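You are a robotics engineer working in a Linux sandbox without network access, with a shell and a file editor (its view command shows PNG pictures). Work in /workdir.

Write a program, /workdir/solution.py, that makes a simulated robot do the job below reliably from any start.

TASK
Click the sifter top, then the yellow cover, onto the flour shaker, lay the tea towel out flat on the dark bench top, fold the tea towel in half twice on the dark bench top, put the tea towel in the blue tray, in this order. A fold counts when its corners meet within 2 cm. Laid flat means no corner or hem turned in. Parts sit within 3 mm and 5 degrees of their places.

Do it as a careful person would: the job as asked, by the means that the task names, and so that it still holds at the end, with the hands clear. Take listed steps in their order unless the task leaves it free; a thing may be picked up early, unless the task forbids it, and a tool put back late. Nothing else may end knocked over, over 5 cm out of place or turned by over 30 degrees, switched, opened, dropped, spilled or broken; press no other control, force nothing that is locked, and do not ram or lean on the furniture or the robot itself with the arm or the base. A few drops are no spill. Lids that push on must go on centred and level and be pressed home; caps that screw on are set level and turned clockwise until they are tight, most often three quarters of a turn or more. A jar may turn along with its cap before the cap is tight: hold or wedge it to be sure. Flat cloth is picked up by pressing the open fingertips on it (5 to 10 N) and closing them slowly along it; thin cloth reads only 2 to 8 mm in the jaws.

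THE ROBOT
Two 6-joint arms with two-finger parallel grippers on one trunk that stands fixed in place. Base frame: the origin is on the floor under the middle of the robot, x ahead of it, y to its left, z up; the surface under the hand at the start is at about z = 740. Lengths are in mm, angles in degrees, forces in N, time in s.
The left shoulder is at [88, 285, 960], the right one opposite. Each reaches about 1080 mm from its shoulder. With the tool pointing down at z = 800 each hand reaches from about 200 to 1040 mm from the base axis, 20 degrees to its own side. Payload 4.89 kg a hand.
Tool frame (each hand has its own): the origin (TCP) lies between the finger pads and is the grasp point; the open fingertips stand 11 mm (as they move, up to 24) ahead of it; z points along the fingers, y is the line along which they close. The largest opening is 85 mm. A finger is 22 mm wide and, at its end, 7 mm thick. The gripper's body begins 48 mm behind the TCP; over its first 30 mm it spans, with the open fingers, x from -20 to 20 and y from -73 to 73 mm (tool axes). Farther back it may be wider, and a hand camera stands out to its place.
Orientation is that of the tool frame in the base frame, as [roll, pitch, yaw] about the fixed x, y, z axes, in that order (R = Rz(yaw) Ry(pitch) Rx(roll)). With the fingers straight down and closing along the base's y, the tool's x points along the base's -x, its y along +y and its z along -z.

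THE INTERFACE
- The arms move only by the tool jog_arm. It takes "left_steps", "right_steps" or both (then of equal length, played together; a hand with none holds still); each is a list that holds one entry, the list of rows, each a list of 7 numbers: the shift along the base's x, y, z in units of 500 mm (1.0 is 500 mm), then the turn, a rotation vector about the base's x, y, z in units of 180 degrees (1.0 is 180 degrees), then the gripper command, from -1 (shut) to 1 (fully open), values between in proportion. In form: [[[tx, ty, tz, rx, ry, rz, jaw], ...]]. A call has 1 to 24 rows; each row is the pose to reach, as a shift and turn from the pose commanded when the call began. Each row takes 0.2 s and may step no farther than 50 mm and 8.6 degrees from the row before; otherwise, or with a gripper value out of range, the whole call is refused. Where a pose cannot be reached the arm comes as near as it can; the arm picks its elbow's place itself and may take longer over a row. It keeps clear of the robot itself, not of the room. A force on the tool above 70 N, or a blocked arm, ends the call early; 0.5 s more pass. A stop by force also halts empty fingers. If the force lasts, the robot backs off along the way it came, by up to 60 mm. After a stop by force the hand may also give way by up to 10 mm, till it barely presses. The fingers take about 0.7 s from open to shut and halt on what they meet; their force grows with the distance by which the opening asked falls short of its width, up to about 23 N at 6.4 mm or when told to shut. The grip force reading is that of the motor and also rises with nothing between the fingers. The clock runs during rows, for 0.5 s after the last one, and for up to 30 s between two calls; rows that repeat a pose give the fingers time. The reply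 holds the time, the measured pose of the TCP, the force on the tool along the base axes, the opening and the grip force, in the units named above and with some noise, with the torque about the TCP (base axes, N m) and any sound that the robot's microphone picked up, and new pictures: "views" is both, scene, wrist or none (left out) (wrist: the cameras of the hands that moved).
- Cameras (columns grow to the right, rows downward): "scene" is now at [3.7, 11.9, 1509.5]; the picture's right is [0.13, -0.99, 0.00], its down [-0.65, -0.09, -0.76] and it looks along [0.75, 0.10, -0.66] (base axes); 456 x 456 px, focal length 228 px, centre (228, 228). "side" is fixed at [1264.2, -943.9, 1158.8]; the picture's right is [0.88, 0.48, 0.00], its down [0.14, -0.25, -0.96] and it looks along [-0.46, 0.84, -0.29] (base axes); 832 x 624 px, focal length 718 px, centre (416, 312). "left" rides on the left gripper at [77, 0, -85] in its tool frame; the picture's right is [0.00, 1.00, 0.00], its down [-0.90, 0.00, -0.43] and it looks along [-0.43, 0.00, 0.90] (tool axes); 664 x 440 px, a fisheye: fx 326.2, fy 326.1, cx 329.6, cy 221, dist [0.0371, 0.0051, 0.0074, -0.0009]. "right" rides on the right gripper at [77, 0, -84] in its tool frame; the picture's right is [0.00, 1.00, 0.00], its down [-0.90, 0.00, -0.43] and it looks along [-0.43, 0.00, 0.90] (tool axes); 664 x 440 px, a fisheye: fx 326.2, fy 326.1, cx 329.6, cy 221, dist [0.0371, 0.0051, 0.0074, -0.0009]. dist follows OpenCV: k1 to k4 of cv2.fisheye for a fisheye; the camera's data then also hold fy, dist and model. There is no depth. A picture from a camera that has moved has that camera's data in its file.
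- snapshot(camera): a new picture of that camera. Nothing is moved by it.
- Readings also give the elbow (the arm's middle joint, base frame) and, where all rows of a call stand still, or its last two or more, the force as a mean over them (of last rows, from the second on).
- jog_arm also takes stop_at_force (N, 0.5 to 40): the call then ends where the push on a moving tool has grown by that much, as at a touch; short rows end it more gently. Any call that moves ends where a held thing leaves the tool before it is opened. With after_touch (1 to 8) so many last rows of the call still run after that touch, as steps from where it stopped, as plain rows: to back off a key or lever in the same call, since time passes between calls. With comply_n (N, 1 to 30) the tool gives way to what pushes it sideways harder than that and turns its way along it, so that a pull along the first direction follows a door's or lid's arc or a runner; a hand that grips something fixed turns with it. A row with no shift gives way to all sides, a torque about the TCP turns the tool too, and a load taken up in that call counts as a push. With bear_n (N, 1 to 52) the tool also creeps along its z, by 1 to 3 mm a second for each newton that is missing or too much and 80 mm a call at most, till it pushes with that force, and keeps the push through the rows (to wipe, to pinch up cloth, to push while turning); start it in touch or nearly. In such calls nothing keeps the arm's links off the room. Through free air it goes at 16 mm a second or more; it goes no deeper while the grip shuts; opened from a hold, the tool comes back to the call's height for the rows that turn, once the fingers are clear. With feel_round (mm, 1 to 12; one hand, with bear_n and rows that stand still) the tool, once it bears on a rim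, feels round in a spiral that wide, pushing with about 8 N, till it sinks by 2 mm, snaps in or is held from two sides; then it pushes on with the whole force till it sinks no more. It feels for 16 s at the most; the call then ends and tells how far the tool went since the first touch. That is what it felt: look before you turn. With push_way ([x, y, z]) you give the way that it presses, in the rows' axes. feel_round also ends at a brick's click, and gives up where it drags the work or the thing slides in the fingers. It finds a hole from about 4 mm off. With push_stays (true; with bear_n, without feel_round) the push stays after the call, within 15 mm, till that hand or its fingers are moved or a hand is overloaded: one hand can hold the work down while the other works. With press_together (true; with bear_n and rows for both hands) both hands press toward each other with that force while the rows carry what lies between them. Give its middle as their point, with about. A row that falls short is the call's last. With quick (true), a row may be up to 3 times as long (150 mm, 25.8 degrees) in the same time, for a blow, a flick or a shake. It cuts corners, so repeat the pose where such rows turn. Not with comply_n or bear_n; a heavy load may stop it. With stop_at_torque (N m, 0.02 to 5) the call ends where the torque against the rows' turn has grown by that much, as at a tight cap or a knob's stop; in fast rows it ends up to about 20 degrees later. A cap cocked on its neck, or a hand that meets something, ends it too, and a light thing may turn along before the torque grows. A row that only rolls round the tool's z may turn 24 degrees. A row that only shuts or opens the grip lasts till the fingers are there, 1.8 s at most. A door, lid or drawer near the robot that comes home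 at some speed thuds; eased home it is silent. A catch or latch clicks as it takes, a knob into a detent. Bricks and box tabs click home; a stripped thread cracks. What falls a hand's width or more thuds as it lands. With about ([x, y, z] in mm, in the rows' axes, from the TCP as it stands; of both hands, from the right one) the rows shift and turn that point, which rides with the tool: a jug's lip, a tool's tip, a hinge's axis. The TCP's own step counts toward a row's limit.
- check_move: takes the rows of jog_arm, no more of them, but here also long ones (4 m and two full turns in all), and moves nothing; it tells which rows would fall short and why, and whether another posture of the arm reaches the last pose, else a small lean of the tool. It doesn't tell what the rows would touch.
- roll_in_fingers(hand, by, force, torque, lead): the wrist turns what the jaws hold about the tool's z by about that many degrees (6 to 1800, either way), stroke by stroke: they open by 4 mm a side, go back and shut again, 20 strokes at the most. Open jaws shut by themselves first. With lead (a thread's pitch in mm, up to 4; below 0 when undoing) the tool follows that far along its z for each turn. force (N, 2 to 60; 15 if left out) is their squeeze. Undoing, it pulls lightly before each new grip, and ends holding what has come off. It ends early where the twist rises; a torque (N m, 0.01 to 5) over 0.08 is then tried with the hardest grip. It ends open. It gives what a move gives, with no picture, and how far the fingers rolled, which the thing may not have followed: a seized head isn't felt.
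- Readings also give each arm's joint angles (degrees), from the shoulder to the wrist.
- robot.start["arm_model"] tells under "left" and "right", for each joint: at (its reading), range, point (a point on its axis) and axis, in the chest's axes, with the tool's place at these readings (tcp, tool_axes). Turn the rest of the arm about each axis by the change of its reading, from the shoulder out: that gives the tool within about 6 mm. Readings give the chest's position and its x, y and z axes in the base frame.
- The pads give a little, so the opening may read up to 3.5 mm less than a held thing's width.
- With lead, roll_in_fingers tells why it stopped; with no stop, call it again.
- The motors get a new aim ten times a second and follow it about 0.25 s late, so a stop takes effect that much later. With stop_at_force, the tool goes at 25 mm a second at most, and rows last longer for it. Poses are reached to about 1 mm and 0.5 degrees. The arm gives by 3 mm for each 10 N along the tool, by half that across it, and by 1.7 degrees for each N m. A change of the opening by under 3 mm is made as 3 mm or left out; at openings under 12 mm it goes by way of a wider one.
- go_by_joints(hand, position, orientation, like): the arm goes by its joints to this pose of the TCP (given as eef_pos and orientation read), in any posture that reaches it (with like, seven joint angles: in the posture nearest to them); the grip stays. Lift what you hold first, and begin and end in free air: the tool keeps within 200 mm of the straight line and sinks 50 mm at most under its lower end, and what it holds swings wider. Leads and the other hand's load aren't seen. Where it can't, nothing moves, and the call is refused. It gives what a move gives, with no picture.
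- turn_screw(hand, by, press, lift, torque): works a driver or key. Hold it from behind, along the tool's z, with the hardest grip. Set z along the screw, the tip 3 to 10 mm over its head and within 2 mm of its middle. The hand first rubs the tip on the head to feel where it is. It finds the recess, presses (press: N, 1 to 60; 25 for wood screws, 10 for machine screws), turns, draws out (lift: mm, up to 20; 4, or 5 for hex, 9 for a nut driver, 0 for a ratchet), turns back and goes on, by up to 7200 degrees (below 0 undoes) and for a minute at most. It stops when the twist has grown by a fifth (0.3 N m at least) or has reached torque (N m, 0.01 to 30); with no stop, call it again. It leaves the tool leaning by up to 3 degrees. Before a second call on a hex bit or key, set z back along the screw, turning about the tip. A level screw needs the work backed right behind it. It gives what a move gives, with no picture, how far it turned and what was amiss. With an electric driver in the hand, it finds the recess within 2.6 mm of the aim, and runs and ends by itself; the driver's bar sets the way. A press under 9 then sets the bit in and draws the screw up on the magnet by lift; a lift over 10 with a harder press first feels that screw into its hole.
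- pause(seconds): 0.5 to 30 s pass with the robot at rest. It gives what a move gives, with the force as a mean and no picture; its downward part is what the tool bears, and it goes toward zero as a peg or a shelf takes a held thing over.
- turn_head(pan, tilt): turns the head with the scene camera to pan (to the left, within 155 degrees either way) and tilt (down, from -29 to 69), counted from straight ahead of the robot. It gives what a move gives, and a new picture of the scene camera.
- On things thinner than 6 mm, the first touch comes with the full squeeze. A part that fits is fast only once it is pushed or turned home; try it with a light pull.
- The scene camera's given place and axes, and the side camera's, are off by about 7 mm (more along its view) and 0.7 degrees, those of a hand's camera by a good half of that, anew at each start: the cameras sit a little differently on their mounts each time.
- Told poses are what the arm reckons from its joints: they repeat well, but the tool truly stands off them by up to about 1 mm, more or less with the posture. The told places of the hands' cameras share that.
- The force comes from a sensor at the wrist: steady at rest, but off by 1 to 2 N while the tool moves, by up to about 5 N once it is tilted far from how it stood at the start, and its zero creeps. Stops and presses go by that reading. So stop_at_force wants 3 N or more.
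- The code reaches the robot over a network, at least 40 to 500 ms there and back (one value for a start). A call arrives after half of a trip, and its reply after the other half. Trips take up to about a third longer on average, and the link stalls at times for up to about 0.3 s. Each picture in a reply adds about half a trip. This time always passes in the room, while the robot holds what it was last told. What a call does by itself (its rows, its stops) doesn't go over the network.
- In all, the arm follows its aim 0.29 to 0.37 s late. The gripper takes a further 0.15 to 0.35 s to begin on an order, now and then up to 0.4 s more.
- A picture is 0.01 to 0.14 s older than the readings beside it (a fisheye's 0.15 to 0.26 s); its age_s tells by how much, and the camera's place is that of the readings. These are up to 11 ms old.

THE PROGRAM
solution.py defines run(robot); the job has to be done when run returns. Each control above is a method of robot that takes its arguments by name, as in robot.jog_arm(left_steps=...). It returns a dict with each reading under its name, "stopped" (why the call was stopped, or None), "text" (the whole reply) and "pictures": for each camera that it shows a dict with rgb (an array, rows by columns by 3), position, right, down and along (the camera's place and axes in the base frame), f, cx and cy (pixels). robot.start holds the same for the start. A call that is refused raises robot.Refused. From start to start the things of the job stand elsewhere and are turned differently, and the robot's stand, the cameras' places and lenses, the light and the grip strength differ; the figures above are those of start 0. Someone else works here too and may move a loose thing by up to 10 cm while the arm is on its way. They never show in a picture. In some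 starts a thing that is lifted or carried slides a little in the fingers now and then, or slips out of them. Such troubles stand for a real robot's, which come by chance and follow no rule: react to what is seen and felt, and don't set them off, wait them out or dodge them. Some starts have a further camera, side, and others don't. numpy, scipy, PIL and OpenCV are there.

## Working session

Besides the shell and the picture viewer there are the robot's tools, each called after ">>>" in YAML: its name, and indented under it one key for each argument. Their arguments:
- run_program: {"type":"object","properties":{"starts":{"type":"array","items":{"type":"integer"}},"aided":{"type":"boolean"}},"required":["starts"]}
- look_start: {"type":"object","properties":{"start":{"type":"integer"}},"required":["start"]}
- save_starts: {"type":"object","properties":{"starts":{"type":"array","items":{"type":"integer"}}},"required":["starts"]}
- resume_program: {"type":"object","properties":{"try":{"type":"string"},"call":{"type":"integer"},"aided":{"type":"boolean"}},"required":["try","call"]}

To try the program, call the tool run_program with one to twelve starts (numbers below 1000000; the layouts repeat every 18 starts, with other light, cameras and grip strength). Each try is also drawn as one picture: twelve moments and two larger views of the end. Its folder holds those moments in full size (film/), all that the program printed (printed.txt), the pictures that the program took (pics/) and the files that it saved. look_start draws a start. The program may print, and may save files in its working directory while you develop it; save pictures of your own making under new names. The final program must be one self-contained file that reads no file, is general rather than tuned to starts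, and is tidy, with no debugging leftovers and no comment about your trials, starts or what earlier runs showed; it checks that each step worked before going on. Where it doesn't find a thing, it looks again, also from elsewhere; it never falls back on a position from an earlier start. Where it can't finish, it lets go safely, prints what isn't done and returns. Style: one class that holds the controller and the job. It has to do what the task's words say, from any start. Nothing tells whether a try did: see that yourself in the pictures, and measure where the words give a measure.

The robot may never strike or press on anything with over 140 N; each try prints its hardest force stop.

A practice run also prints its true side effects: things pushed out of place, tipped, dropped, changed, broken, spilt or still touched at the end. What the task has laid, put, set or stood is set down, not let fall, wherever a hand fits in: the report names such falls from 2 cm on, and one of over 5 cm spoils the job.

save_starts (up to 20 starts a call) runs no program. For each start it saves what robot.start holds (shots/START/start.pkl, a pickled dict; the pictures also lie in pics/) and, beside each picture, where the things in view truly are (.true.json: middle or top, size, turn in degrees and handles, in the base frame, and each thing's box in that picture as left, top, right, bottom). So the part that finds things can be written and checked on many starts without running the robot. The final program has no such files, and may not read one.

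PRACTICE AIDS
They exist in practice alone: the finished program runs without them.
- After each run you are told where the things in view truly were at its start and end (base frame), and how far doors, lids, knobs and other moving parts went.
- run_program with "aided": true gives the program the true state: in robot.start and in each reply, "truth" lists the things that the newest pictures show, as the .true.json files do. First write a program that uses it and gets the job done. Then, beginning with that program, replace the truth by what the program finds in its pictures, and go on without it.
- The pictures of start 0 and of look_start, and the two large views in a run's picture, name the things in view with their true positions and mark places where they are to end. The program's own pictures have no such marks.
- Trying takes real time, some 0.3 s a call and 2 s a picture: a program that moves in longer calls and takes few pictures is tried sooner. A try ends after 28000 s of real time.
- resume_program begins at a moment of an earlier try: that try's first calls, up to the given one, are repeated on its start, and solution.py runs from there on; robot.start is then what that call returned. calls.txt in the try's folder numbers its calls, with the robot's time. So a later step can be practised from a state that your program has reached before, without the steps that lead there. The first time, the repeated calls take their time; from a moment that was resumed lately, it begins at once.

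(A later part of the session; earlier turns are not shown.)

```bash
cd /workdir/dev; cat p1_motion.py p2_vision.py
```

```text
    # ---------------------------------------------------------------- motion

    def pose(self, hand):
        return (np.array(self.now[hand + "_eef_pos"], float),
                Rotation.from_euler("xyz", self.now[hand + "_orientation"], degrees=True))

    def shoulder(self, hand):
        return np.add(self.model[hand]["point"][0], self.robot.start["chest position"])

    def opening(self, hand):
        return self.now[hand + "_gripper_width"]

    def play(self, rows, **options):
        """Run rows of (position, rotation, opening) for each hand; True unless the robot stopped early."""
        count = max(map(len, rows.values()))
        for first in range(0, count, 24):
            chunk = {hand: [way[min(i, len(way) - 1)] for i in range(first, min(first + 24, count))]
                     for hand, way in rows.items()}
            steps = {}
            for hand, way in chunk.items():
                origin, turn = self.aim[hand]
                steps[hand + "_steps"] = [[[*map(float, (p - origin) / 500),
                                            *map(float, (r * turn.inv()).as_rotvec() / np.pi),
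                                            float(np.clip(2 * jaw / OPEN - 1, -1, 1))] for p, r, jaw in way]]
            self.now = self.robot.jog_arm(**steps, **options)
            stopped = self.now["stopped"]
            self.snaps += any(line.startswith("heard") and "snap" in line for line in self.now["text"].splitlines())
            for hand, way in chunk.items():
                position, rotation, self.jaw[hand] = way[-1]
                true_position, true_rotation = self.pose(hand)
                arrived = (np.linalg.norm(true_position - position) < 8
                           and (true_rotation * rotation.inv()).magnitude() < 0.06)
                keep = arrived and not stopped and "bear_n" not in options
                self.aim[hand] = (position, rotation) if keep else (true_position, true_rotation)
            for hand, least in list(self.held.items()):
                if self.opening(hand) < least:
                    del self.held[hand]
                    raise RuntimeError(f"the {hand} hand lost its load")
            if stopped:
                if "stop_at_force" not in options:
                    raise RuntimeError(stopped)
                return False
        return True

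    def move(self, ways, step=45.0, rest=0, **options):
        """Lead each hand through its waypoints (position, rotation, opening); what is left out stays."""
        ways = {hand: way if isinstance(way, list) else [way] for hand, way in ways.items()}
        last = {hand: (*self.aim[hand], self.jaw[hand]) for hand in ways}
        rows = {hand: [] for hand in ways}
        for index in range(max(map(len, ways.values()))):
            goal, count = {}, 1
            for hand, way in ways.items():
                given = (*way[min(index, len(way) - 1)], None, None)
                position, rotation, jaw = (old if new is None else new for old, new in zip(last[hand], given))
                goal[hand] = (np.asarray(position, float), rotation, jaw)
                count = max(count, np.linalg.norm(position - last[hand][0]) / step,
                            np.degrees((rotation * last[hand][1].inv()).magnitude()) / 8.3)
            count = int(np.ceil(count))
            for hand in ways:
                (p0, r0, _), (p1, r1, jaw) = last[hand], goal[hand]
                turn = (r1 * r0.inv()).as_rotvec()
                rows[hand] += [(p0 + (p1 - p0) * i / count, Rotation.from_rotvec(turn * i / count) * r0, jaw)
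                               for i in range(1, count + 1)]
            last = goal
        finished = self.play({hand: way + way[-1:] * rest for hand, way in rows.items()}, **options)
        if finished and rest and not options:
            self.aim.update({hand: self.pose(hand) for hand in ways})
        return finished

    def travel(self, goals, height=0.0, rest=1):
        """Go to the goals by way of at least this height over the bench; if an arm falls short, on an inner way."""
        for inward in (0, 60):
            ways = {}
            for hand, (position, rotation, *jaw) in goals.items():
                here = self.aim[hand][0]
                ways[hand] = [(at(here + inward * unit(self.shoulder(hand) - here), max(height, here[2] - BENCH_Z)),),
                              (at(position, max(height, position[2] - BENCH_Z)), rotation, *jaw), (position,)]
            self.move(ways, rest=rest)
            if all(np.linalg.norm(self.aim[hand][0] - goal[0]) < 10 for hand, goal in goals.items()):
                return
        raise RuntimeError("an arm fell short of its goal")

    def set_jaws(self, openings, **options):
        """Step each hand's jaws through the openings and wait until they stand still."""
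        self.play({hand: [(*self.aim[hand], jaw) for jaw in steps] for hand, steps in openings.items()}, **options)
        for _ in range(4):
            moving = [hand for hand in openings if self.opening(hand) > self.jaw[hand] + 4
                      and self.now[hand + "_grasp_force"] < 12 or self.opening(hand) < self.jaw[hand] - 6]
            if not moving:
                break
            self.play({hand: [(*self.aim[hand], self.jaw[hand])] for hand in moving})

    def let_go(self, openings):
        for hand in openings:
            self.held.pop(hand, None)
        self.set_jaws({hand: [jaw] for hand, jaw in openings.items()})

    def joints_for(self, hand, position, rotation):
        """Places of the arm's joints with the tool at this pose, or None if it is out of easy reach."""
        model = self.model[hand]
        limits = np.array(model["range"], float).T + [[8], [-8]]
        limits[:, 2] = 0
        chest = np.array(self.robot.start["chest position"])
        angles = np.array(model["at"], float)
        for _ in range(30):
            turn, shift, points, axes = np.eye(3), np.zeros(3), [], []
            for point, axis, change in zip(model["point"], model["axis"], np.radians(angles - model["at"])):
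                points.append(turn @ point + shift)
                axes.append(turn @ axis)
                swing = cv2.Rodrigues(axes[-1] * change)[0]
                turn, shift = swing @ turn, swing @ (shift - points[-1]) + points[-1]
            tcp, tool = turn @ model["tcp"] + shift, turn @ np.transpose(model["tool_axes"])
            miss = np.r_[position - chest - tcp, 300 * Rotation.from_matrix(rotation.as_matrix() @ tool.T).as_rotvec()]
            if np.linalg.norm(miss) < 1:
                return np.array(points) + chest
            jacobian = np.vstack([np.cross(axes, tcp - np.array(points)).T, 300 * np.transpose(axes)])
            change = np.degrees(jacobian.T @ np.linalg.solve(jacobian @ jacobian.T + 25 * np.eye(6), miss))
            angles = np.clip(angles + change * min(1, 25 / np.abs(change).max()), *limits)
        return None

    def reaches(self, hand, position, rotation):
        """Whether the arm gets there with its elbow and wrist clear of the window sill."""
        joints = self.joints_for(hand, position, rotation)
        return joints is not None and all(y < self.left_end - 76 or z > SILL_Z + 70 for _, y, z in joints[3:])

    def leaning_to_reach(self, hand, position, yaw, least=0.0, toward=None, ahead=0.0, splay=0.0):
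        """The most upright tool that gets a point so far ahead of its TCP there; it leans outward by default."""
        if toward is None:
            toward = bearing(position - self.shoulder(hand))
        for lean in np.arange(least, 69, 4):
            rotation = fingers_down(yaw, lean, toward) * Rotation.from_euler("y", -splay, degrees=True)
            tcp = position - rotation.apply([0, 0, ahead])
            if self.reaches(hand, tcp, rotation) and self.reaches(hand, at(tcp, max(tcp[2] - BENCH_Z, 110) + 20), rotation):
                return rotation
        raise RuntimeError(f"{np.round(position)} is out of the {hand} hand's reach")

    def clearance(self, position, rotation, opening, ignore=()):
        """Least gap between the hand at this pose and the round parts or the wall."""
        spheres = hand_spheres(opening)
        centres = position + rotation.apply(spheres[:, :3])
        gaps = [self.left_end + 10 - (centres[:, 1] + spheres[:, 3]).max()]
        for name, place in self.places.items():
            if name not in ignore:
                beside = np.linalg.norm(centres[:, :2] - place[:2], axis=1) - 30
                above = centres[:, 2] - BENCH_Z - self.height_of(name)
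                gaps.append((np.hypot(np.maximum(beside, 0), np.maximum(above, 0)) - spheres[:, 3]).min())
        return min(gaps)

    # ---------------------------------------------------------------- seeing

    def picture(self, hand):
        """A picture of the hand's camera, corrected for its mount, with a mask of what the fingers leave clear."""
        picture = remounted(self.robot.snapshot(camera=hand)["pictures"][hand], self.mount_error[hand])
        clear = clear_of_fingers(picture, *self.pose(hand), self.opening(hand), hand in self.held)
        return dict(picture, hand=hand, clear=clear)

    def against_wood(self, picture, box, height=0.0, step=1.0):
        """Plan view in log ratios to the bench's own colour, as red, green, blue and where it is in view."""
        colours, seen = plan_view(picture, (600, 1100, -380, 680), step=6.0)
        colours = colours[seen]
        warmth, redness = colours[:, 0] - colours[:, 2], colours[:, 0] - colours[:, 1]
        brown = colours[(warmth > 0.02) & (warmth < 0.5) & (redness > 0.04) & (redness < 0.35)]
        if len(brown) < 50:
            raise RuntimeError("the bench is not in view")
        wood = np.median(brown[brown[:, 1] <= np.percentile(brown[:, 1], 70)], axis=0)
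        colours, seen = plan_view(picture, box, height, step)
        return (*np.moveaxis(colours - wood, -1, 0), seen)

    def grain_matches(self, first, second, size=56, slack=20):
        """Pixels in two pictures that show the same patches of wood grain."""
        middle = (first["position"] + second["position"]) / 2
        box = (600, 980, middle[1] - 300, middle[1] + 300)
        grain, usable = [], True
        for picture in (first, second):
            red, green, blue, seen = self.against_wood(picture, box)
            usable = usable & seen & (np.abs(green) < 0.45) & (np.abs(red - blue) < 0.22)
            colours = np.dstack([red, green, blue])
            grain.append(cv2.GaussianBlur(colours, (0, 0), 1.5) - cv2.GaussianBlur(colours, (0, 0), 6))
        pairs = []
        for i, j in itertools.product(*(range(slack, n - size - slack, size // 2) for n in usable.shape)):
            if not usable[i - 4:i + size + 4, j - 4:j + size + 4].all():
                continue
            fit = cv2.matchTemplate(grain[1][i - slack:i + size + slack, j - slack:j + size + slack],
                                    grain[0][i:i + size, j:j + size], cv2.TM_CCOEFF_NORMED)
            u, v = np.unravel_index(fit.argmax(), fit.shape)
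            if fit[u, v] > 0.5 and 0 < min(u, v) and max(u, v) < 2 * slack:
                fine = [(a - c) / (2 * (a - 2 * b + c)) for a, b, c in (fit[u - 1:u + 2, v], fit[u, v - 1:v + 2])]
                point = at((box[0] + i + size / 2, box[2] + j + size / 2), 0)
                pairs.append((point, point + [u + fine[0] - slack, v + fine[1] - slack, 0]))
        pairs = np.reshape(pairs, (-1, 2, 3))
        return to_pixels(first, pairs[:, 0]), to_pixels(second, pairs[:, 1])

    def calibrate(self, pictures):
        """Find how the hand cameras sit on their mounts, so that the wood grain agrees between the pictures."""
        links = [(a, b, *self.grain_matches(a, b)) for a, b in itertools.combinations(pictures, 2)]

        def misfit(errors):
            error = dict(zip(HANDS, errors.reshape(2, 6)))
            gaps = [to_plane(remounted(a, error[a["hand"]]), in_a, BENCH_Z)
                    - to_plane(remounted(b, error[b["hand"]]), in_b, BENCH_Z) for a, b, in_a, in_b in links if len(in_a)]
            return np.concatenate([gap[:, :2].ravel() for gap in gaps] + [0.05 * errors])

        errors = least_squares(misfit, np.zeros(12), loss="soft_l1").x
        errors = least_squares(misfit, errors, loss="cauchy", f_scale=0.7).x
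        self.mount_error = dict(zip(HANDS, errors.reshape(2, 6)))
        return [remounted(picture, self.mount_error[picture["hand"]]) for picture in pictures]

    def find_bench(self, picture):
        """The front edge and the left end are where the brown of the wood ends."""
        box = (540, 900, 150, 900)
        red, _, blue, seen = self.against_wood(picture, box)
        warmth = np.where(seen, np.clip(red - blue, -0.3, 0.1), np.nan)

        def steepest_rise(profile):
            rise = np.nan_to_num(np.convolve(profile, np.r_[np.ones(6), -np.ones(6)], "valid"))
            return int(rise.argmax()) + 5.5

        self.front = box[0] + steepest_rise(np.ma.masked_invalid(warmth[:140, :400]).mean(1).filled(np.nan))
        self.left_end = box[3] - 1 - steepest_rise(np.ma.masked_invalid(warmth[80:, :400:-1]).mean(0).filled(np.nan))

    def find_tray(self, picture):
        """Note the corners of the tray's rim if the whole of it is in view."""
        box = (self.front - 40, self.front + 520, picture["position"][1] - 380, picture["position"][1] + 380)
        red, _, blue, seen = self.against_wood(picture, box, TRAY_HEIGHT, 2.0)
        on_bench = np.arange(len(red))[:, None] * 2.0 > 40
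        mask = cv2.morphologyEx((seen & on_bench & (blue - red > 0.45)).astype(np.uint8), cv2.MORPH_OPEN, disc(2))
        for outline in outlines(mask)[:1]:
            rectangle = cv2.minAreaRect(outline * 2.0)
            if 215 < min(rectangle[1]) < 260 and 280 < max(rectangle[1]) < 325:
                self.tray = cv2.boxPoints(rectangle).astype(float) + [box[0], box[2]]
                return True
        return False

    def height_of(self, name):
        return SEATED_TOP[self.lids_on[-1]] if name == "shaker" and self.lids_on else PARTS[name]["height"]

    def face_of(self, name):
        """The part whose top face shows from above."""
        return self.lids_on[-1] if name == "shaker" and self.lids_on else name

    def spot_part(self, name, pictures):
        """Rough place of a part: a disc of its colour on which the pictures agree at its height."""
        step, face = 2.0, self.face_of(name)
        box = (self.front, self.front + 500, self.tray[:, 1].max(), self.left_end)
        x, y = np.meshgrid(np.arange(box[0], box[1], step), np.arange(box[2], box[3], step), indexing="ij")
        total, views, darkest = 0.0, 0, np.inf
        for picture in pictures:
            red, green, blue, seen = self.against_wood(picture, box, self.height_of(name), step)
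            if face == "cover":
                alike = (green > 0.35) & (green - blue > 0.1) & (red - green < 0.1)
            else:
                alike = ((blue - red > 0.21) | (green > 0.55)) & (blue - red < 0.54) & (red - green < -0.08)
            in_view = disc_mean(seen, 20 / step) > 0.9
            share = (disc_mean(alike, 26 / step) - 2 * (disc_mean(alike, 60 / step) - 0.42).clip(0)
                     - 10 * disc_mean(red - green > 0.25, 22 / step) - 0.15 * (y > self.left_end - 70))
            total, views = total + in_view * share, views + in_view
            darkest = np.minimum(darkest, np.where(in_view, disc_mean(green, 14 / step), np.inf))
        score = total / np.maximum(views, 1) - 0.1 * (views < len(pictures))
        score[(darkest > 0.12) == (face == "shaker")] -= 0.3
        for other, place in self.places.items():
            if other != name:
                score[np.hypot(x - place[0], y - place[1]) < 45] = 0
        best = cv2.GaussianBlur(score.astype(np.float32), (0, 0), 2).argmax()
        return at((x.flat[best], y.flat[best]), 0) if score.flat[best] > 0.6 else None

    def fit_rim(self, picture, face, near, height, slack=12.0):
        """Exact middle of a part's top face close to a place, or None if its edge does not show there."""
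        angles = np.radians(np.arange(0, 360, 5))
        ring = np.c_[np.cos(angles), np.sin(angles), np.zeros_like(angles)]
        grey = np.log(picture["rgb"][..., :2].mean(-1, dtype=np.float32) + 5)
        centre = at(near, height)
        for span, step in ((slack, 1.0), (1.2, 0.2)):
            ticks = np.arange(-span, span + step / 2, step)
            centres = centre + np.array([(dx, dy, 0) for dx in ticks for dy in ticks])
            contrast = 0
            for radius, weight in PARTS[face]["edge"]:
                pixels = to_pixels(picture, centres[:, None] + radius * ring).astype(np.float32)
                contrast = contrast + weight * cv2.remap(grey, pixels[..., 0], pixels[..., 1], cv2.INTER_CUBIC)
            best = np.tanh(contrast / (0.5 if face == "cover" else 0.2)).mean(1).argmax()
            centre, support = centres[best], (contrast[best] > 0.015).mean()
        return at(centre, 0) if support > 0.72 else None

    def fit_part(self, picture, name, slack):
        """Exact place of a part close to where it was last seen, or None. Notes if it lies on its top."""
        place = self.fit_rim(picture, self.face_of(name), self.places[name], self.height_of(name), slack)
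        self.upturned = place is None and name == "sifter"
        if self.upturned:
            place = self.fit_rim(picture, "upturned sifter", self.places[name], self.height_of(name), slack)
        return place

    def find_towel(self, picture, height=1.0, depth=600.0):
        """Outline of the bright patch on the bench that has the most red checks, or None."""
        step = 1.5
        box = (self.front + 2, self.front + depth, self.tray[:, 1].min() - 60, self.left_end - 8)
        red, green, blue, seen = self.against_wood(picture, box, height, step)
        overexposed = plan_view(picture, box, height, step)[0].min(-1) > np.log(240)
        bright = np.maximum(red, 0.8 * blue) + 0.4 * (red - green).clip(0) + 0.3 * overexposed
        lit = np.uint8(bright > 0.55)
        covered = cv2.dilate(lit | cv2.morphologyEx(lit, cv2.MORPH_CLOSE, disc(14), borderValue=0), disc(4))
        bare = (seen & (covered == 0)).astype(np.float32)
        sheen = cv2.blur(bright * bare, (31, 31)) / np.maximum(cv2.blur(bare, (31, 31)), 0.01)
        cloth = seen & (bright > 0.33 + 0.6 * sheen.clip(0, 0.35)) & (blue - red < 0.5)
        cloth = cv2.morphologyEx(cloth.astype(np.uint8), cv2.MORPH_CLOSE, disc(3))
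        count, patches = cv2.connectedComponents(cv2.morphologyEx(cloth, cv2.MORPH_OPEN, disc(1)))
        checks = np.bincount(patches[(red - green > 0.3) & (patches > 0)], minlength=count)
        if checks.max() < 30:
            return None
        return outlines(patches == checks.argmax())[0].astype(float) * step + [box[0], box[2]]
```

```bash
cd /workdir/dev; head -c 29000 p4_towel.py
```

```text
    # ---------------------------------------------------------------- handling cloth

    def towel_side(self):
        """Where the right side of the spread towel is to lie: clear of the tray and within both arms' reach."""
        return max(self.tray[:, 1].max() + 28, -70.0)

    def left_rest(self):
        return at((self.front + 120, self.towel_side() + 500), 300), fingers_down(-30), OPEN

    def look_at_towel(self, height=1.0):
        """A picture from above through the left hand's camera, and the towel's outline in it."""
        self.move({RIGHT: self.right_rest()})
        for dx, dy in ((0, 0), (60, 150), (-40, -120), (100, 0)):
            goal = at((self.front + 190 + dx, self.towel_side() + 250 + dy), 400)
            self.travel({LEFT: (goal, self.leaning_to_reach(LEFT, goal, 0), OPEN)}, 130)
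            picture = self.picture(LEFT)
            outline = self.find_towel(picture, height)
            if outline is not None and share_shown(outline) > 0.04:
                return picture, outline
        raise RuntimeError("the towel is not to be seen")

    def tips(self, hand):
        return self.aim[hand][0] + self.aim[hand][1].apply([0, 0, REACH_OF_TIPS])

    def tips_at(self, hand, point, yaw, least=0.0, toward=None, splay=0.0):
        """Pose of the hand, as upright as its reach allows, with the shut fingertips at a point."""
        rotation = self.leaning_to_reach(hand, point, yaw, least, toward, REACH_OF_TIPS, splay)
        return point - rotation.apply([0, 0, REACH_OF_TIPS]), rotation

    def touch_down(self, goals, force, offsets=None):
        """Bring the fingertips to poses just over the cloth, from above or from offsets, and let them bear on it."""
        close = all(np.linalg.norm(self.aim[hand][0] - goal[0]) < 70 for hand, goal in goals.items())
        self.travel({hand: (position + (offsets[hand] if offsets else 35 * UP), *rest)
                     for hand, (position, *rest) in goals.items()}, 0 if close else 110, rest=0)
        self.move({hand: (goal[0],) for hand, goal in goals.items()}, step=25, rest=1)
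        self.move({hand: (None,) for hand in goals}, rest=3, bear_n=force)

    def pinching_pose(self, hand, point, ridge, width):
        """Both fingertips level at a point, closing across the ridge or, if that is out of reach, another way."""
        middle = -60 if hand == LEFT else 60
        for turn, lean in itertools.product((0, 20, -20, 90, 45, -45), (0, 6, -6, 12, -12, 18, -18, 25, -25, 32, -32, 38, -38)):
            rotation = fingers_down(middle + (bearing(ridge) + turn - middle + 90) % 180 - 90, lean)
            position = point + 11 * abs(np.sin(np.radians(lean))) * UP - rotation.apply([0, 0, tip_reach(width)])
            if all(self.reaches(hand, position + lift * UP, rotation) for lift in (0, 95)):
                return position, rotation, width
        raise RuntimeError(f"the towel is out of the {hand} hand's reach")

    def slide_fingers(self, goals, shares, force):
        """Take the jaws through shares of their openings while the fingertips bear on the cloth."""
        # A hair's shift in each row keeps the fingers moving steadily instead of halting at every step.
        self.play({hand: [(self.aim[hand][0] + [0.2 * (i % 2), 0, 0], rotation, width * share) for i, share in enumerate(shares, 1)]
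                   for hand, (_, rotation, width) in goals.items()}, bear_n=force)

    def pinch(self, goals, forces=(7,), good=None):
        """Press each hand's open fingertips on the cloth at (position, rotation, opening) and close them along it.

        While the catch is not good, spread it out again and try the next force.
        """
        self.touch_down(goals, forces[0])
        for force, after in zip(forces, (*forces[1:], None)):
            self.slide_fingers(goals, np.arange(5, -3, -1).clip(0) / 6, force)
            self.move({hand: [(self.aim[hand][0] + lift * UP,) for lift in (0.5, 1, 2, 4, 7)] for hand in goals})
            self.grip(list(goals))
            if after is None or good():
                break
            self.note("again")
            self.move({hand: (self.aim[hand][0] - 7 * UP,) for hand in goals}, step=4)
            self.held = {hand: least for hand, least in self.held.items() if hand not in goals}
            self.slide_fingers(goals, np.arange(1, 7).clip(0, 4) / 3.2, force)
            self.move({hand: (self.aim[hand][0] + 15 * UP,) for hand in goals}, stop_at_force=30)
            self.move(goals, rest=2, stop_at_force=30)
            self.move({hand: (None,) for hand in goals}, rest=3, bear_n=after)
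        self.move({hand: (self.aim[hand][0] + 10 * UP,) for hand in goals}, step=8)

    def grip(self, hands):
        """Shut the jaws firmly on cloth. Having halted on a fold that then gave way, they need a fresh order."""
        if any(self.jaw[hand] for hand in hands):
            self.set_jaws({hand: [0] for hand in hands})
        slack = [hand for hand in hands if self.now[hand + "_grasp_force"] < 14]
        if slack:
            self.note("slack", *[(self.opening(h) * 10, self.now[h + "_grasp_force"]) for h in slack])
            self.set_jaws({hand: [3.3, 0, 0] for hand in slack})
        self.note("pinch", *[(self.opening(h) * 10, self.now[h + "_grasp_force"]) for h in hands])
        self.held.update({hand: 0.6 for hand in hands if self.opening(hand) > 0.9})
        if not all(hand in self.held for hand in hands):
            raise RuntimeError("the jaws caught no cloth")

    def pinch_at(self, spots, ridge, width, *more):
        self.pinch({hand: self.pinching_pose(hand, at(spot, 8), ridge, width) for hand, spot in spots.items()}, *more)

    def pinch_tip(self, hand, outline, outward, forces):
        """Pinch the top layer of the end that sticks out: a pointed end across, a flat corner along a hem."""
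        index = (outline @ outward[:2]).argmax()
        tip, edges = outline[index], edges_at(outline, index)
        spot, ridge, width = tip + 30 * unit(sum(edges)), sum(edges), 32.0
        if edges[0] @ edges[1] < 0.45:
            ridge, other = sorted(edges, key=lambda edge: edge @ outward[:2])
            spot, width = spot_on_cloth(outline, tip, ridge, unit(other - (other @ ridge) * ridge)), 40.0
        self.pinch_at({hand: spot}, ridge, width, forces, lambda: self.opening(hand) < ONE_LAYER + 0.4)

    def lead(self, sides, path, step=30.0, rest=0):
        """Lead the fingertips, closing along x, through (x, height, least lean), each hand at its own y."""
        yaws = {hand: 90 if self.aim[hand][1].apply([1, 0, 0])[1] < 0 else -90 for hand in sides}
        splay = 12 if 0 < np.ptp(list(sides.values())) < 200 else 0
        self.move({hand: [self.tips_at(hand, at((x, y), height), yaws[hand], lean, 0, splay)
                          for x, height, lean in path] for hand, y in sides.items()}, step=step, rest=rest)

    def hang(self, sides, x, length, lean=0):
        """Lift the cloth clear of the bench and let it come to rest hanging at x."""
        self.move({hand: (at(self.aim[hand][0], max(self.aim[hand][0][2] - BENCH_Z, 100)),) for hand in sides})
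        self.lead(sides, [((x + self.aim[RIGHT][0][0]) / 2, length + 35, lean), (x, length + 35, lean)], rest=4)
        self.shot("hang")

    def lay_down(self, sides, length, end, drag, lean=40):
        """Lay the held cloth down toward the robot, so that its free end trails flat behind the fingertips."""
        self.hang(sides, end + length + drag, length, 15)
        self.lead(sides, [(end + length + drag - 10, length + 5, 20), (end + 40, 40, lean), (end, 12, lean)], step=22)
        self.shot("down")

    def lay_away(self, sides, length, end, lean, back=0.0):
        """Draw the held cloth in over the bench's edge, which turns out its hanging corners, and lay it down."""
        self.hang(sides, self.front - 30, length)
        last = [(end + back, 42, lean)] if back else [(end - 30, 40, 0.7 * lean)]
        self.lead(sides, [(self.front - 30, length - 80, 0), (self.front + 0.45 * length, 0.3 * length + 20, 0),
                          *last, (end, 12, lean)], step=25)
        self.shot("away")

    def release(self, hands, shift=(0, 0), opening=30):
        """Open the jaws, draw them off the cloth by a level shift and rise."""
        self.let_go({hand: opening for hand in hands})
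        self.move({hand: [(self.aim[hand][0] + [*shift, height],) for height in (15, 100)] for hand in hands})

    # ---------------------------------------------------------------- spreading the towel

    def trail(self):
        """Let the towel hang from the left hand and draw it out in a line; gives its outline and direction."""
        side = self.towel_side()
        top, end = at((self.front + 230, side + 10), 550), at((self.front + 45, self.left_end - 165), 36)
        rise = at(0.5 * (self.aim[LEFT][0] + top), 480)
        hanging = self.leaning_to_reach(LEFT, top, -70, least=30)
        self.move({LEFT: [(at(self.aim[LEFT][0], 200),), (rise, hanging), (top,)]}, rest=3)
        self.move({LEFT: [(at(0.25 * top + 0.75 * end, 120), fingers_down(-75)), (end,)]}, step=35)
        view = at((self.front + 150, side + 130), 290)
        self.move({RIGHT: (view, self.leaning_to_reach(RIGHT, view, 10))}, rest=1)
        outline = self.find_towel(self.picture(RIGHT), 5.0)
        if outline is None:
            raise RuntimeError("the trailed towel is not to be seen")
        return outline, unit((top - end)[:2])

    def shake_out(self, outline, folded):
        """The lowest point of a hanging towel is a corner. Held by two such, it drapes with a long hem on top."""
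        middle, shoulder = outline.mean(0), self.shoulder(LEFT)[:2]
        corners = [point for point in square_corners(outline) if np.linalg.norm(point - shoulder) < 960]
        outward = unit(max(corners or outline, key=lambda point: np.linalg.norm(point - middle) + 0.3 * point[1]
                           - 3 * max(0, np.linalg.norm(point - shoulder) - 880)) - middle)
        if folded:
            outward = heading(-135)                     # where the folds leave the corners
        for least in (440, 365, 0):
            self.pinch_tip(LEFT, outline, outward, (6,) if least == 440 else (6, 4))
            outline, outward = self.trail()
            length = np.linalg.norm(outline[(outline @ outward).argmax()] - self.aim[LEFT][0][:2])
            self.note("trail", length)
            if length > least:
                break
            self.move({RIGHT: self.right_rest()})
            self.release([LEFT])
        self.pinch_tip(RIGHT, outline, outward, (6, 4))
        span = max(self.stretch(485 - np.linalg.norm((self.tips(LEFT) - self.tips(RIGHT))[:2])) - 8, 260)
        side = self.towel_side() + 30
        self.lay_down({RIGHT: side, LEFT: side + span}, 280, self.front + 40, 70, lean=15)
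        self.release(HANDS)

    def stretch(self, slack):
        """Draw the hands apart by so much, or until the cloth between them is taut; gives their distance."""
        self.move({hand: (self.aim[hand][0] + 25 * UP,) for hand in HANDS})
        along = unit((self.tips(LEFT) - self.tips(RIGHT)) * [1, 1, 0])
        taut = slack > 8 and not self.move({hand: (self.aim[hand][0] + side * slack / 2 * along,)
                                            for hand, side in SIDE.items()}, step=2, stop_at_force=3.5)
        if taut:
            self.move({hand: (self.aim[hand][0] - 3 * side * along,) for hand, side in SIDE.items()})
        self.note("stretch", slack, str(taut), np.linalg.norm((self.tips(LEFT) - self.tips(RIGHT))[:2]))
        return np.linalg.norm((self.tips(LEFT) - self.tips(RIGHT))[:2]) + (max(slack, -5) if slack <= 8 else 0)

    def lay_by_hem(self, outline, right, left, inward):
        """Take the towel by the ends of a long hem and lay it out afresh, the same face up."""
        along = unit(left - right)
        spots = {RIGHT: spot_on_cloth(outline, right, along, inward), LEFT: spot_on_cloth(outline, left, -along, inward)}
        self.pinch_at(spots, along, 44.0)
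        span = self.stretch(TOWEL_LONG - 6 - np.linalg.norm(left - right))
        sides = {hand: self.towel_side() + (TOWEL_LONG + side * span) / 2 for hand, side in SIDE.items()}
        if inward[0] > 0:
            self.lay_down(sides, 285, self.front + 25, 70, lean=25)
            self.release(HANDS, (-20, 0))
        else:
            self.lay_away(sides, 285, self.front + 365, lean=28, back=15)
            self.release(HANDS, (10, 0))
            self.draw_flat()

    def slide_corners(self, outline, corners, shifts):
        """Press a corner flat under each hand's shut fingertips and slide it by that hand's shift."""
        goals, offsets = {}, {}
        for hand, side in SIDE.items():
            corner = min(outline, key=lambda point: np.linalg.norm(point - corners[hand]))
            spot = corner + [10 * np.sign(outline[:, 0].mean() - corner[0]), -12 * side]
            goals[hand], offsets[hand] = (*self.tips_at(hand, at(spot, 6), -90 * side), 0), [0, -20 * side, 20]
        self.touch_down(goals, 7, offsets)
        self.move({hand: (self.aim[hand][0] + [*shifts[hand], 0],) for hand in HANDS}, step=10, rest=2)
        self.shot("slid")
        self.move({hand: (self.aim[hand][0] + 60 * UP,) for hand in HANDS})

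    def draw_flat(self):
        """Slide the towel by its near corners toward the bench's edge; that draws its far hem out."""
        _, outline = self.look_at_towel()
        right, *_, left = quadrangle(outline)[0]
        self.note("laid", np.linalg.norm(left - right))
        if abs(np.linalg.norm(left - right) - TOWEL_LONG) < 25:
            ends = {RIGHT: right, LEFT: left}
            self.slide_corners(outline, ends, {hand: [self.front + 25 - ends[hand][0], 2 * side] for hand, side in SIDE.items()})

    def square_up(self, outline, corners):
        """Pull out the diagonal that is too short."""
        error = skew(corners)
        right, left = corners[[0, 2]] if error < 0 else corners[[1, 3]]
        pull = (3.5 + 0.9 * abs(error)) * unit(left - right)
        self.slide_corners(outline, {RIGHT: right, LEFT: left}, {RIGHT: -pull, LEFT: pull})

    def turn_round(self, corners):
        """Turn the spread towel half round under two fingertips on its diagonal; the hands change places on the way."""
        start, roomy = corners.mean(0), np.array([self.front + 192, self.tray[:, 1].max() + 280])
        for first, last in ((126, 6), (162, 102)):
            ways = {hand: [(*self.tips_at(hand, at(start + (roomy - start) * min(1, turn / 30), 6)
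                                          + 178 * side * heading(first - turn), 60 - turn), 0)
                           for turn in range(0, first - last + 1, 6)] for hand, side in SIDE.items()}
            self.touch_down({hand: way[0] for hand, way in ways.items()}, 5)
            self.move({hand: [(position + (self.aim[hand][0] - way[0][0]) * UP, *rest) for position, *rest in way[1:]]
                       for hand, way in ways.items()}, rest=1, bear_n=5)
            self.shot("turned")
            self.move({hand: [(self.aim[hand][0] + 50 * UP,), (at(roomy + [-40, 170 * side], 130), fingers_down(0, 20, 0))]
                       for hand, side in SIDE.items()})
            start = roomy

    def smooth_corner(self, corners, index, gap):
        """Hold the cloth under one fingertip while the other sweeps a turned-up corner outward and presses it flat."""
        hand, corner = HANDS[index < 2], corners[index]
        outward = np.r_[-unit(sum(unit(corners[(index + step) % 4] - corner) for step in (-1, 1))), 0]
        anchor, across = at(corner, 6) - (2 * gap + 38) * outward, np.cross(UP, outward)
        _, level, _ = self.pinching_pose(hand, anchor + gap * outward, across, 40)

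        def pose(opening, lift, height=0.0):
            rotation = Rotation.from_rotvec(-lift / (opening + 8) * across) * level
            inner = np.sign(rotation.apply([0, -1, 0]) @ outward) * (opening / 2 + 4)
            return anchor + height * UP - rotation.apply([0, inner, tip_reach(opening)]), rotation, opening

        self.touch_down({hand: pose(16, 7)}, 5)
        self.closeup("anchor")
        height, widest = self.aim[hand][0][2] - pose(16, 7)[0][2], min(OPEN, gap + 40)
        self.play({hand: [pose(opening, 7, height) for opening in np.linspace(16, 1.3 * widest, 9)[1:].clip(0, widest)]}, bear_n=5)
        self.closeup("swept")
        self.move({hand: pose(widest, 0, height)}, rest=3, bear_n=12)
        self.closeup("ironed")
        self.move({hand: (self.aim[hand][0] + 15 * UP,)}, rest=2, stop_at_force=40)
        self.move({hand: (self.aim[hand][0] + 90 * UP,)})
        self.closeup("lifted")

    # ---------------------------------------------------------------- folding the towel

    def fold_once(self, corners):
        """Lift the towel by both ends of its long middle line, swing it round and lay it down doubled toward the left."""
        right, left = corners[:2].mean(0), corners[2:].mean(0)
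        middle, half, start = (left + right) / 2, np.linalg.norm(left - right) / 2 - 18, bearing(left - right)
        splays = {RIGHT: 0, LEFT: 27}

        def poses(centre, height, yaw, lean=0):
            return {hand: self.tips_at(hand, at(centre, height) + side * (half + 1) * heading(yaw), yaw,
                                       lean * (hand == LEFT), -90 if lean else None, splays[hand]) for hand, side in SIDE.items()}

        goals = {}
        for hand, side in SIDE.items():
            rotation = fingers_down(start, splays[hand])
            spot = at(middle, 8 + splays[hand] / 5) + side * half * heading(start)
            goals[hand] = (spot - rotation.apply([0, 0, tip_reach(44)]), rotation, 44)
        self.pinch(goals)
        x, y = self.front + 15 + TOWEL_LONG / 2, max(self.towel_side() + 10, -5)
        swing = [poses(middle + ([x, y] - middle) * share, 200, start * (1 - share)) for share in np.linspace(0, 1, 9)]
        stages = [poses(middle, 100, start), *swing, poses((x, y), 170, 0)]
        self.move({hand: [stage[hand] for stage in stages] for hand in HANDS}, step=25, rest=4)
        self.shot("hang")
        stages = [poses((x, y + 65), 125, 0), poses((x, y + 190), 38, 0, 15), poses((x, y + 220), 10, 0, 22)]
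        self.move({hand: [stage[hand] for stage in stages] for hand in HANDS}, step=20)
        self.shot("down")
        self.release(HANDS, (0, 20))

    def fold_again(self, corners):
        """Let the strip hang by one end, draw its other end in over the bench's edge and lay the held end onto that."""
        sides = self.take_near_end(corners, 20)
        self.lead(sides, [(self.front + 130, 430, 10)], step=25)
        sides = {hand: self.towel_side() + 70 + y - sides[RIGHT] for hand, y in sides.items()}
        self.lead(sides, [(self.front - 30, 440, 0)], step=20, rest=4)
        self.lead(sides, [(self.front - 30, 320, 0), (self.front + 365, 140, 20)], step=25)
        self.lead(sides, [(self.front + 255, 175, 20), (self.front + 125, 85, 28)], step=22, rest=1)
        self.shot("back")
        x, right = self.near_corner()
        sides = {hand: right + GRIP_INSET - 3 + y - sides[RIGHT] for hand, y in sides.items()}
        self.lead(sides, [(x + 50, 45, 35), (x + 16, 19, 45)], step=15, rest=1)
        self.shot("placed")
        self.release(HANDS, (-25, 0), 16)
        self.shot("released")

    def near_corner(self):
        """Where the near end and the right side of the folded towel meet on the bench."""
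        outline = self.find_towel(self.picture(RIGHT), 3.0, 105.0)
        if outline is None:
            raise RuntimeError("the towel's near end is not to be seen")
        return outline[np.linalg.norm(outline - min(outline, key=sum), axis=1) < 33].min(0)

    def take_near_end(self, corners, overhang):
        """Slide the folded towel's near end out over the bench's edge, take all its layers by their faces and lift it."""
        spots = {RIGHT: corners[0] + [0, 28], LEFT: corners[3] - [0, 28]}
        self.touch_down({hand: (*self.tips_at(hand, at(spot + [62, 0], 9), -90 * SIDE[hand], splay=15), 0)
                         for hand, spot in spots.items()}, 6)
        self.move({hand: [(self.aim[hand][0] + [self.front - overhang - spot[0], 0, lift],) for lift in (0, 0, 70)]
                   for hand, spot in spots.items()}, step=18)
        self.lead({hand: spot[1] for hand, spot in spots.items()}, [(self.front - 55, 110, 25)], step=45, rest=1)
        _, right = self.near_corner()
        sides, ways = {RIGHT: right + GRIP_INSET, LEFT: right + TOWEL_SHORT / 2 - GRIP_INSET - 3}, {}
        path = ((-50, 10, 44), (-35, -24, 44), (-5, -26, 44), (-5, -17, 44), (-9, -8, 44),
                (-8, -3, 33), (-6, 1, 22), (-5, 4, 11), (-4, 7, 0))     # of the lower fingertip, with the opening
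        for hand, y in sides.items():
            rotation = fingers_down(-90 * SIDE[hand], 60 if hand == LEFT else 72, 0) * Rotation.from_euler("y", -12, degrees=True)
            ways[hand] = [(at((self.front + dx, y), height) - rotation.apply([0, -SIDE[hand] * jaw / 2, tip_reach(jaw)]), rotation, jaw)
                          for dx, height, jaw in path]
        self.travel({hand: way[0] for hand, way in ways.items()}, 110, rest=0)
        self.move({hand: way[1:3] for hand, way in ways.items()}, step=15, rest=1)
        self.closeup("under")
        self.move({hand: way[3:5] for hand, way in ways.items()}, step=5, rest=1)
        self.closeup("scoop")
        self.move({hand: way[5:] for hand, way in ways.items()})
        self.grip(HANDS)
        self.closeup("grip")
        self.lead(sides, [(self.front + 25, 75, 55), (self.front + 80, 160, 35), (self.front + 150, 255, 20)], step=22)
        return sides

    def put_in_tray(self, corners):
        """Carry the folded towel by its open end and lay it down in the tray."""
        if not self.find_tray(self.picture(RIGHT)):
            self.search_tray()
        sides = self.take_near_end(corners, 26)
        x, y = self.tray.mean(0)
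        sides = {hand: y + side * np.ptp(list(sides.values())) / 2 for hand, side in SIDE.items()}
        self.lead(sides, [(x + 60, 260, 20), (x + 120, 255, 20)], step=25, rest=4)
        self.lead(sides, [(x + 115, 200, 25), (x - 45, 50, 32), (x - 85, 20, 35)], step=22)
        self.shot("placed")
        self.release(HANDS, (-20, 0), 20)
        self.move({LEFT: self.left_rest(), RIGHT: self.right_rest()}, rest=1)
        outline = self.find_towel(self.picture(RIGHT), 10.0)
        if outline is None or any(cv2.pointPolygonTest(np.float32(self.tray), point, True) < -5 for point in outline):
            raise RuntimeError("the towel is not inside the tray")
        corners, misfit = quadrangle(outline)
        self.note("tray", side_lengths(corners), misfit)
        return times_folded(corners, misfit, 8.0) == 2

    def fetch_back(self, outline):
        """Bring a towel that lies in or on the tray back to the bench."""
        inner = max(outline[::5], key=lambda point: point[1] - abs(point[0] - self.tray[:, 0].mean()))
        spot = np.clip(outline.mean(0) + 0.5 * (inner - outline.mean(0)), self.tray.min(0) + 70, self.tray.max(0) - 70)
        self.move({LEFT: self.left_rest()})
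        self.pinch({RIGHT: self.pinching_pose(RIGHT, at(spot, 14), heading(90), 50.0)})
        self.put_down()

    def put_down(self):
        """Lift whatever cloth the hands hold over the middle of the bench and lower it there in a heap."""
        shift = max(0, self.towel_side() + 130 - min(self.tips(hand)[1] for hand in self.held))
        self.move({hand: (at(self.aim[hand][0], max(self.aim[hand][0][2] - BENCH_Z, 200)),) for hand in self.held})
        self.lead({hand: self.tips(hand)[1] for hand in self.held}, [(self.front + 150, 430, 0)])
        self.lead({hand: self.tips(hand)[1] + shift for hand in self.held}, [(self.front + 200, 430, 0), (self.front + 230, 30, 0)])
        self.release(list(self.held))

    def hands_off(self):
        """Get rid of any cloth gently and take the hands away."""
        if any(self.tips(hand)[2] > BENCH_Z + 70 or self.tips(hand)[0] < self.front + 10 for hand in self.held):
            idle = {hand: self.left_rest() if hand == LEFT else self.right_rest() for hand in HANDS if hand not in self.held}
            if idle:
                self.travel(idle, 150)
            self.put_down()
        self.let_go({hand: max(40, self.jaw[hand]) for hand in HANDS})
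        self.move({hand: (at(self.aim[hand][0], max(150, self.aim[hand][0][2] - BENCH_Z)),) for hand in HANDS})

    def spread_further(self, picture, outline, corners, folded):
        """Take the step that brings a towel of this shape nearer to lying flat."""
        last, self.last_step = self.last_step, None
        spread, gaps = is_spread(corners), np.linalg.norm(corners[:, None] - outline, axis=2).min(1)
        ears = [index for index, gap in enumerate(gaps) if 8 < gap < 22]
        far_side_only = max(gaps[[0, 3]]) < 16 and (max(gaps[1:3]) > 9 or min(side_lengths(corners)) < TOWEL_SHORT - 10)
        share = share_shown(outline)
        hems = [hem for hem in long_hems(picture, outline) if share > 0.61 or last == "shaken" and share > 0.43 and hem[3][0] < 0]
        side_turned_in = spread and max(side_lengths(corners)) < TOWEL_LONG - 16
        curable = self.lays < MOST_LAYS and not side_turned_in
        if curable and spread and last == "far hem" and ears and max(gaps) < 22:
            for index in ears:
                self.note("ear", index, gaps[index])
                self.smooth_corner(corners, index, gaps[index])
            self.last_step, self.leeway = "smoothed", min(self.leeway + 2.5, MOST_LEEWAY)
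        elif curable and spread and last in ("far hem", "smoothed") and far_side_only:
            self.note("turned", gaps)
            self.turn_round(corners)
            self.last_step = "turned"
        elif curable and hems:
            liked = 1 if last == "far hem" and not spread else -1
            flaw, right, left, inward = min(hems, key=lambda hem: hem[0] - 4 * liked * np.sign(hem[3][0]))
            self.note("hem", flaw, np.sign(inward[0]))
            self.lays += 1
            self.lay_by_hem(outline, right, left, inward)
            self.last_step = "near hem" if inward[0] > 0 else "far hem"
        else:
            self.lays = 0
            self.shake_out(outline, folded)
            self.last_step = "shaken"

    def work_on_towel(self):
        """Look at the towel and take the one step that its shape calls for; True once it lies folded in the tray."""
        picture, outline = self.look_at_towel(1.0 + 2.5 * (0 if self.folds is None else self.folds + 1))
        corners, misfit = quadrangle(outline)
        shape = times_folded(corners, misfit, self.leeway)
        self.note("look", str(shape), side_lengths(corners), misfit, skew(corners))
        was_folded = self.folds is not None
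        in_order = shape == 0 or was_folded and shape in (self.folds, self.folds + 1)
        self.folds = shape if in_order else None
        if outline[:, 1].mean() < self.tray[:, 1].max():
            self.fetch_back(outline)
        elif self.folds is None:
            self.spread_further(picture, outline, corners, was_folded and self.last_step is None)
        elif self.folds == 0 and abs(skew(corners)) > 6 and self.last_step != "squared":
            self.last_step, self.leeway = "squared", min(self.leeway + 2.5, MOST_LEEWAY)
            self.square_up(outline, corners)
        elif self.folds == 0:
            self.checkpoint("flat")
            self.last_step, self.lays, self.leeway = None, 0, 0.0
            self.fold_once(corners)
        elif self.folds == 1:
            self.checkpoint("f1")
            self.fold_again(corners)
        else:
            self.checkpoint("f2")
            return self.put_in_tray(corners)
        return False
```

```bash
cd /workdir/dev; tail -c +29001 p4_towel.py; cat p5_job.py devwrap.py r2.py mk.sh
```

```text
    # ---------------------------------------------------------------- the job

    def let_part_go(self):
        """Set down on the bench a part that is still held, and take the hands away."""
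        if RIGHT in self.held:
            self.put_part_back(RIGHT)
        self.let_go({RIGHT: OPEN})
        self.travel({RIGHT: self.right_rest()}, 155, rest=0)
        if LEFT in self.held:
            self.put_part_back(LEFT)
        self.let_go({LEFT: 78})
        self.move({LEFT: (at(self.aim[LEFT][0], max(155, self.aim[LEFT][0][2] - BENCH_Z)),)})

    def put_part_back(self, hand):
        foot, offset, rotation = self.put_back
        self.travel({hand: (foot + offset + 20 * UP, rotation)}, 155)
        self.set_down(hand, foot, offset)

    def persist(self, step, recover, tries):
        """Run a step until it gives True, getting the hands free after each mishap."""
        for _ in range(tries):
            try:
                if step():
                    return True
            except (RuntimeError, self.robot.Refused) as trouble:
                print("Trying again:", trouble)
                self.note(str(trouble))
                try:
                    recover()
                except (RuntimeError, self.robot.Refused) as trouble:
                    print("While letting go:", trouble)
        return False

    def work(self):
        stages = [("survey the bench", self.survey, self.let_part_go, 3),
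                  ("click the sifter top on", lambda: self.click_on("sifter"), self.let_part_go, 5),
                  ("click the cover on", lambda: self.click_on("cover"), self.let_part_go, 5),
                  ("make room for the towel", self.clear_bench, self.let_part_go, 4),
                  ("lay out, fold and put away the towel", self.work_on_towel, self.hands_off, 45),
                  ("stand the shaker back", self.return_shaker, self.let_part_go, 3)]
        for index, (_, step, recover, tries) in enumerate(stages):
            if not self.persist(step, recover, tries):
                print("Not done:", "; ".join(stage[0] for stage in stages[index:]))
                return
            self.checkpoint("stage%d" % index)
        self.move({LEFT: (at(self.aim[LEFT][0], 200),)})
        print("Done.")



import pickle, time, traceback, sys
np.set_printoptions(precision=1, suppress=True, linewidth=200)
T0 = time.time()
STARTS = {552:0,527:1,537:2,553:3,331:4,575:5,529:6,523:7,307:8,522:9,633:10,534:11,639:12,618:13,334:14,492:15,461:16,623:17}
class Spy:
    def __init__(s, robot):
        s.robot = robot; s.start = robot.start; s.Refused = robot.Refused; s.n = 0; s.truth = {}; s.t = robot.start.get("t", 0)
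        s.note(robot.start); s.log = open("log.txt", "w"); s.notes = open("notes.txt", "w")
    def note(s, r):
        for x in r.get("truth") or []: s.truth[x["name"]] = x
    def __getattr__(s, name):
        f = getattr(s.robot, name)
        def call(**kw):
            r = f(**kw); s.n += 1; s.note(r); s.t = r.get("t", s.t)
            fr = [x.name for x in traceback.extract_stack()[:-1] if x.filename.endswith("solution.py") and x.name not in ("run", "play", "move", "call", "work")]
            if name != "snapshot":
                extra = [l for l in r["text"].split("\n") if not l.startswith(("left_", "right_", "t:", "chest", "head", "left joints", "right joints", "stops so", "hardest"))]
                print(s.n, "t=%.1f" % s.t, ">".join(fr[-3:]), {k: v for k, v in kw.items() if "steps" not in k}, *[f"| {h[0]} {r[h+'_eef_pos']} F{r[h+'_wrist_force']} w{r[h+'_gripper_width']} g{r[h+'_grasp_force']}" for h in HANDS if h + "_steps" in kw], extra or "", file=s.log, flush=True)
            else: print(s.n, "snapshot", kw, ">".join(fr[-3:]), file=s.log, flush=True)
            return r
        return call
class Dev(Job):
    def picture(s, hand):
        p = super().picture(hand)
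        who = [x.name for x in traceback.extract_stack()[:-1]][-1]
        tag = "%03d_%s_%s" % (s.robot.n, hand[0], who)
        pickle.dump(dict(pic=p, truth=dict(s.robot.truth), state=s.state(), pose=s.pose(hand)), open(tag + ".pkl", "wb"))
        s.last_tag = tag
        return p
    def state(s): return {k: v for k, v in s.__dict__.items() if k not in ("robot", "now")}
    def checkpoint(s, name):
        print("CHECKPOINT", name, "call", s.robot.n, "t=%.0f" % s.robot.t, "real %.0f" % (time.time() - T0), file=s.robot.notes, flush=True)
        pickle.dump((s.state(), s.now, {k: v for k, v in s.robot.start.items() if k != "pictures"}), open("cp_%s.pkl" % name, "wb"))
    def restore(s, path):
        st, now, start = pickle.load(open(path, "rb")); s.__dict__.update(st); s.now = now; s.robot.start = start
def make(robot):
    spy = Spy(robot)
    if "arm_model" not in spy.start: spy.start = dict(spy.start, arm_model=None)
    j = Dev(spy); j.cams = tuple(c for c in ("side",) if c in (robot.start.get("pictures") or {"side": 0})); j.var = STARTS.get(int(robot.start["left_eef_pos"][0]), -1)
    return j
LIMIT = [1e9]; VERBOSE = [False]
def _note(s, tag, *vals):
    t = s.robot.truth.get("tea towel")
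    txt = ""
    if t and tag in ("look", "tray", "laid", "bared", "trail"):
        c = np.array(t["own_corners"])
        txt = "| open %.2f top %d" % (t["lies_open"], t["top_z"] - 740)
        if t["lies_open"] > 0.66: txt += " sides %s" % np.linalg.norm(c - np.roll(c, -1, 0), axis=1).astype(int)
        elif tag in ("look", "tray"): txt += " gaps %s" % sorted(int(np.linalg.norm(a - b)) for a, b in itertools.combinations(c, 2))
    if tag in ("look", "tray"): vals = [v for v in vals if np.ndim(v) < 2]
    print("%s #%d t%.0f" % (tag, s.robot.n, s.robot.t), *[str(np.round(v).astype(int).tolist()).replace(" ", "") if not isinstance(v, str) else v for v in vals], txt, file=s.robot.notes, flush=True)
    if tag == "look" and s.robot.t > LIMIT[0] and vals[0] == "None": raise TimeoutError("limit")
Dev.note = _note
def _shot(s, tag):
    cam = (s.cams or ("",))[0]
    if cam not in s.cams: return
    r = s.robot.snapshot(camera=cam)
    t = s.robot.truth.get("tea towel")
    if t and VERBOSE[0]: corners_now(s, tag)
    cv2.imwrite("s%03d_%s.jpg" % (s.robot.n, tag), r["pictures"][cam]["rgb"][:, :, ::-1])
Dev.shot = _shot
def _closeup(s, tag):
    if VERBOSE[0]:
        cv2.imwrite("c_%03d_%s.jpg" % (s.robot.n, tag), s.robot.snapshot(camera=RIGHT)["pictures"][RIGHT]["rgb"][:, :, ::-1]); corners_now(s, tag)
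Dev.closeup = _closeup
Dev.cams = ("side",)
def resume(j, robot, path, held=()):
    now = robot.start
    j.restore(path); j.now = now
    j.aim = {h: j.pose(h) for h in HANDS}
    j.jaw = {h: (0 if h in held else j.opening(h)) for h in HANDS}
    j.held = {h: 0.6 for h in held}
def resume_at(j, robot, run, tag):
    import glob
    resume(j, robot, "/workdir/runs/%s/cp_%s.pkl" % (run, "lids" if run < "030" else "stage3"))
    st = pickle.load(open(glob.glob("/workdir/runs/%s/%s*.pkl" % (run, tag))[0], "rb"))["state"]
    j.__dict__.update({k: v for k, v in st.items() if k not in ("aim", "jaw", "held")})
def look(j, h=1.0):
    picture, outline = j.look_at_towel(h); corners, misfit = quadrangle(outline)
    j.note("look", str(times_folded(corners, misfit)), side_lengths(corners), misfit, np.linalg.norm(corners[:, None] - outline, axis=2).min(1))
    j.pic, j.outline = picture, outline
    return corners
def corners_now(j, tag):
    c = np.array(j.robot.truth["tea towel"]["own_corners"]) - [0, 0, 740]
    print("   ", tag, c.round().astype(int).tolist(), "top", j.robot.truth["tea towel"]["top_z"] - 740, "tips", [(j.tips(h) - [0, 0, 740]).round().astype(int).tolist() for h in HANDS], file=j.robot.notes, flush=True)
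def run(robot):
    j = make(robot)
    LIMIT[0] = 750
    try:
        j.work()
        j.checkpoint("end")
    except TimeoutError: pass
    except Exception:
        print(traceback.format_exc()[-400:], file=j.robot.notes, flush=True)
#!/bin/bash
cd /workdir/dev; cat "$@" > /workdir/solution.py; python3 -m py_compile /workdir/solution.py && echo ok
```

```bash
cd /workdir/dev; cat off.py; ls ../runs/068_start61/*.pkl | head -40; cat ../runs/068_start61/notes.txt | head -30; cat r14.py
```

```text
import sys,pickle,numpy as np,types
sys.path.insert(0,'/workdir')
import importlib, solution as S
from solution import *
def load(path):
    st,now,start=pickle.load(open(path,'rb'))
    j=S.Job.__new__(S.Job); j.__dict__.update(st); j.now=now; j.robot=types.SimpleNamespace(start=start); return j
../runs/068_start61/002_l_search_parts.pkl
../runs/068_start61/004_l_search_parts.pkl
../runs/068_start61/006_l_locate.pkl
../runs/068_start61/008_l_locate.pkl
../runs/068_start61/010_l_take_part.pkl
../runs/068_start61/031_l_locate.pkl
../runs/068_start61/033_l_locate.pkl
../runs/068_start61/035_l_locate.pkl
../runs/068_start61/037_l_take_part.pkl
../runs/068_start61/058_l_locate.pkl
../runs/068_start61/060_l_locate.pkl
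../runs/068_start61/062_l_take_part.pkl
../runs/068_start61/083_l_locate.pkl
found {'sifter top': ([779.0, 508.0, 751.0], 180), 'shaker cover': ([672.0, 404.0, 747.0], 0)} True
turned {'sifter top': ([646.0, 100.0, 751.0], 0), 'shaker cover': ([672.0, 404.0, 747.0], 0)} False
cover turned {'sifter top': ([646.0, 100.0, 751.0], 0), 'shaker cover': ([646.0, -20.0, 747.0], 180)} False
cover turned {'sifter top': ([646.0, 100.0, 751.0], 0), 'shaker cover': ([646.0, -19.0, 747.0], 0)} False
def run(robot):
    j = make(robot); j.cams = ("side",) if "side" in pickle.load(open("/workdir/runs/067_start61/cp_stage0.pkl","rb"))[0]["cams"] else ("scene",)
    def tell(tag): print(tag, {k: (v["centre"], v["tilt"]) for k, v in j.robot.truth.items() if k in ("sifter top", "shaker cover")}, j.upturned, file=j.robot.notes, flush=True)
    try:
        resume(j, robot, "/workdir/runs/067_start61/cp_stage0.pkl"); j.places.pop("sifter")
        j.locate("sifter"); tell("found")
        j.turn_over("sifter"); j.locate("sifter"); tell("turned")
        j.locate("cover"); j.turn_over("cover"); j.locate("cover"); tell("cover turned")
        j.turn_over("cover"); j.locate("cover"); tell("cover turned")
    except Exception:
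        print(traceback.format_exc()[-400:], file=j.robot.notes, flush=True)
```

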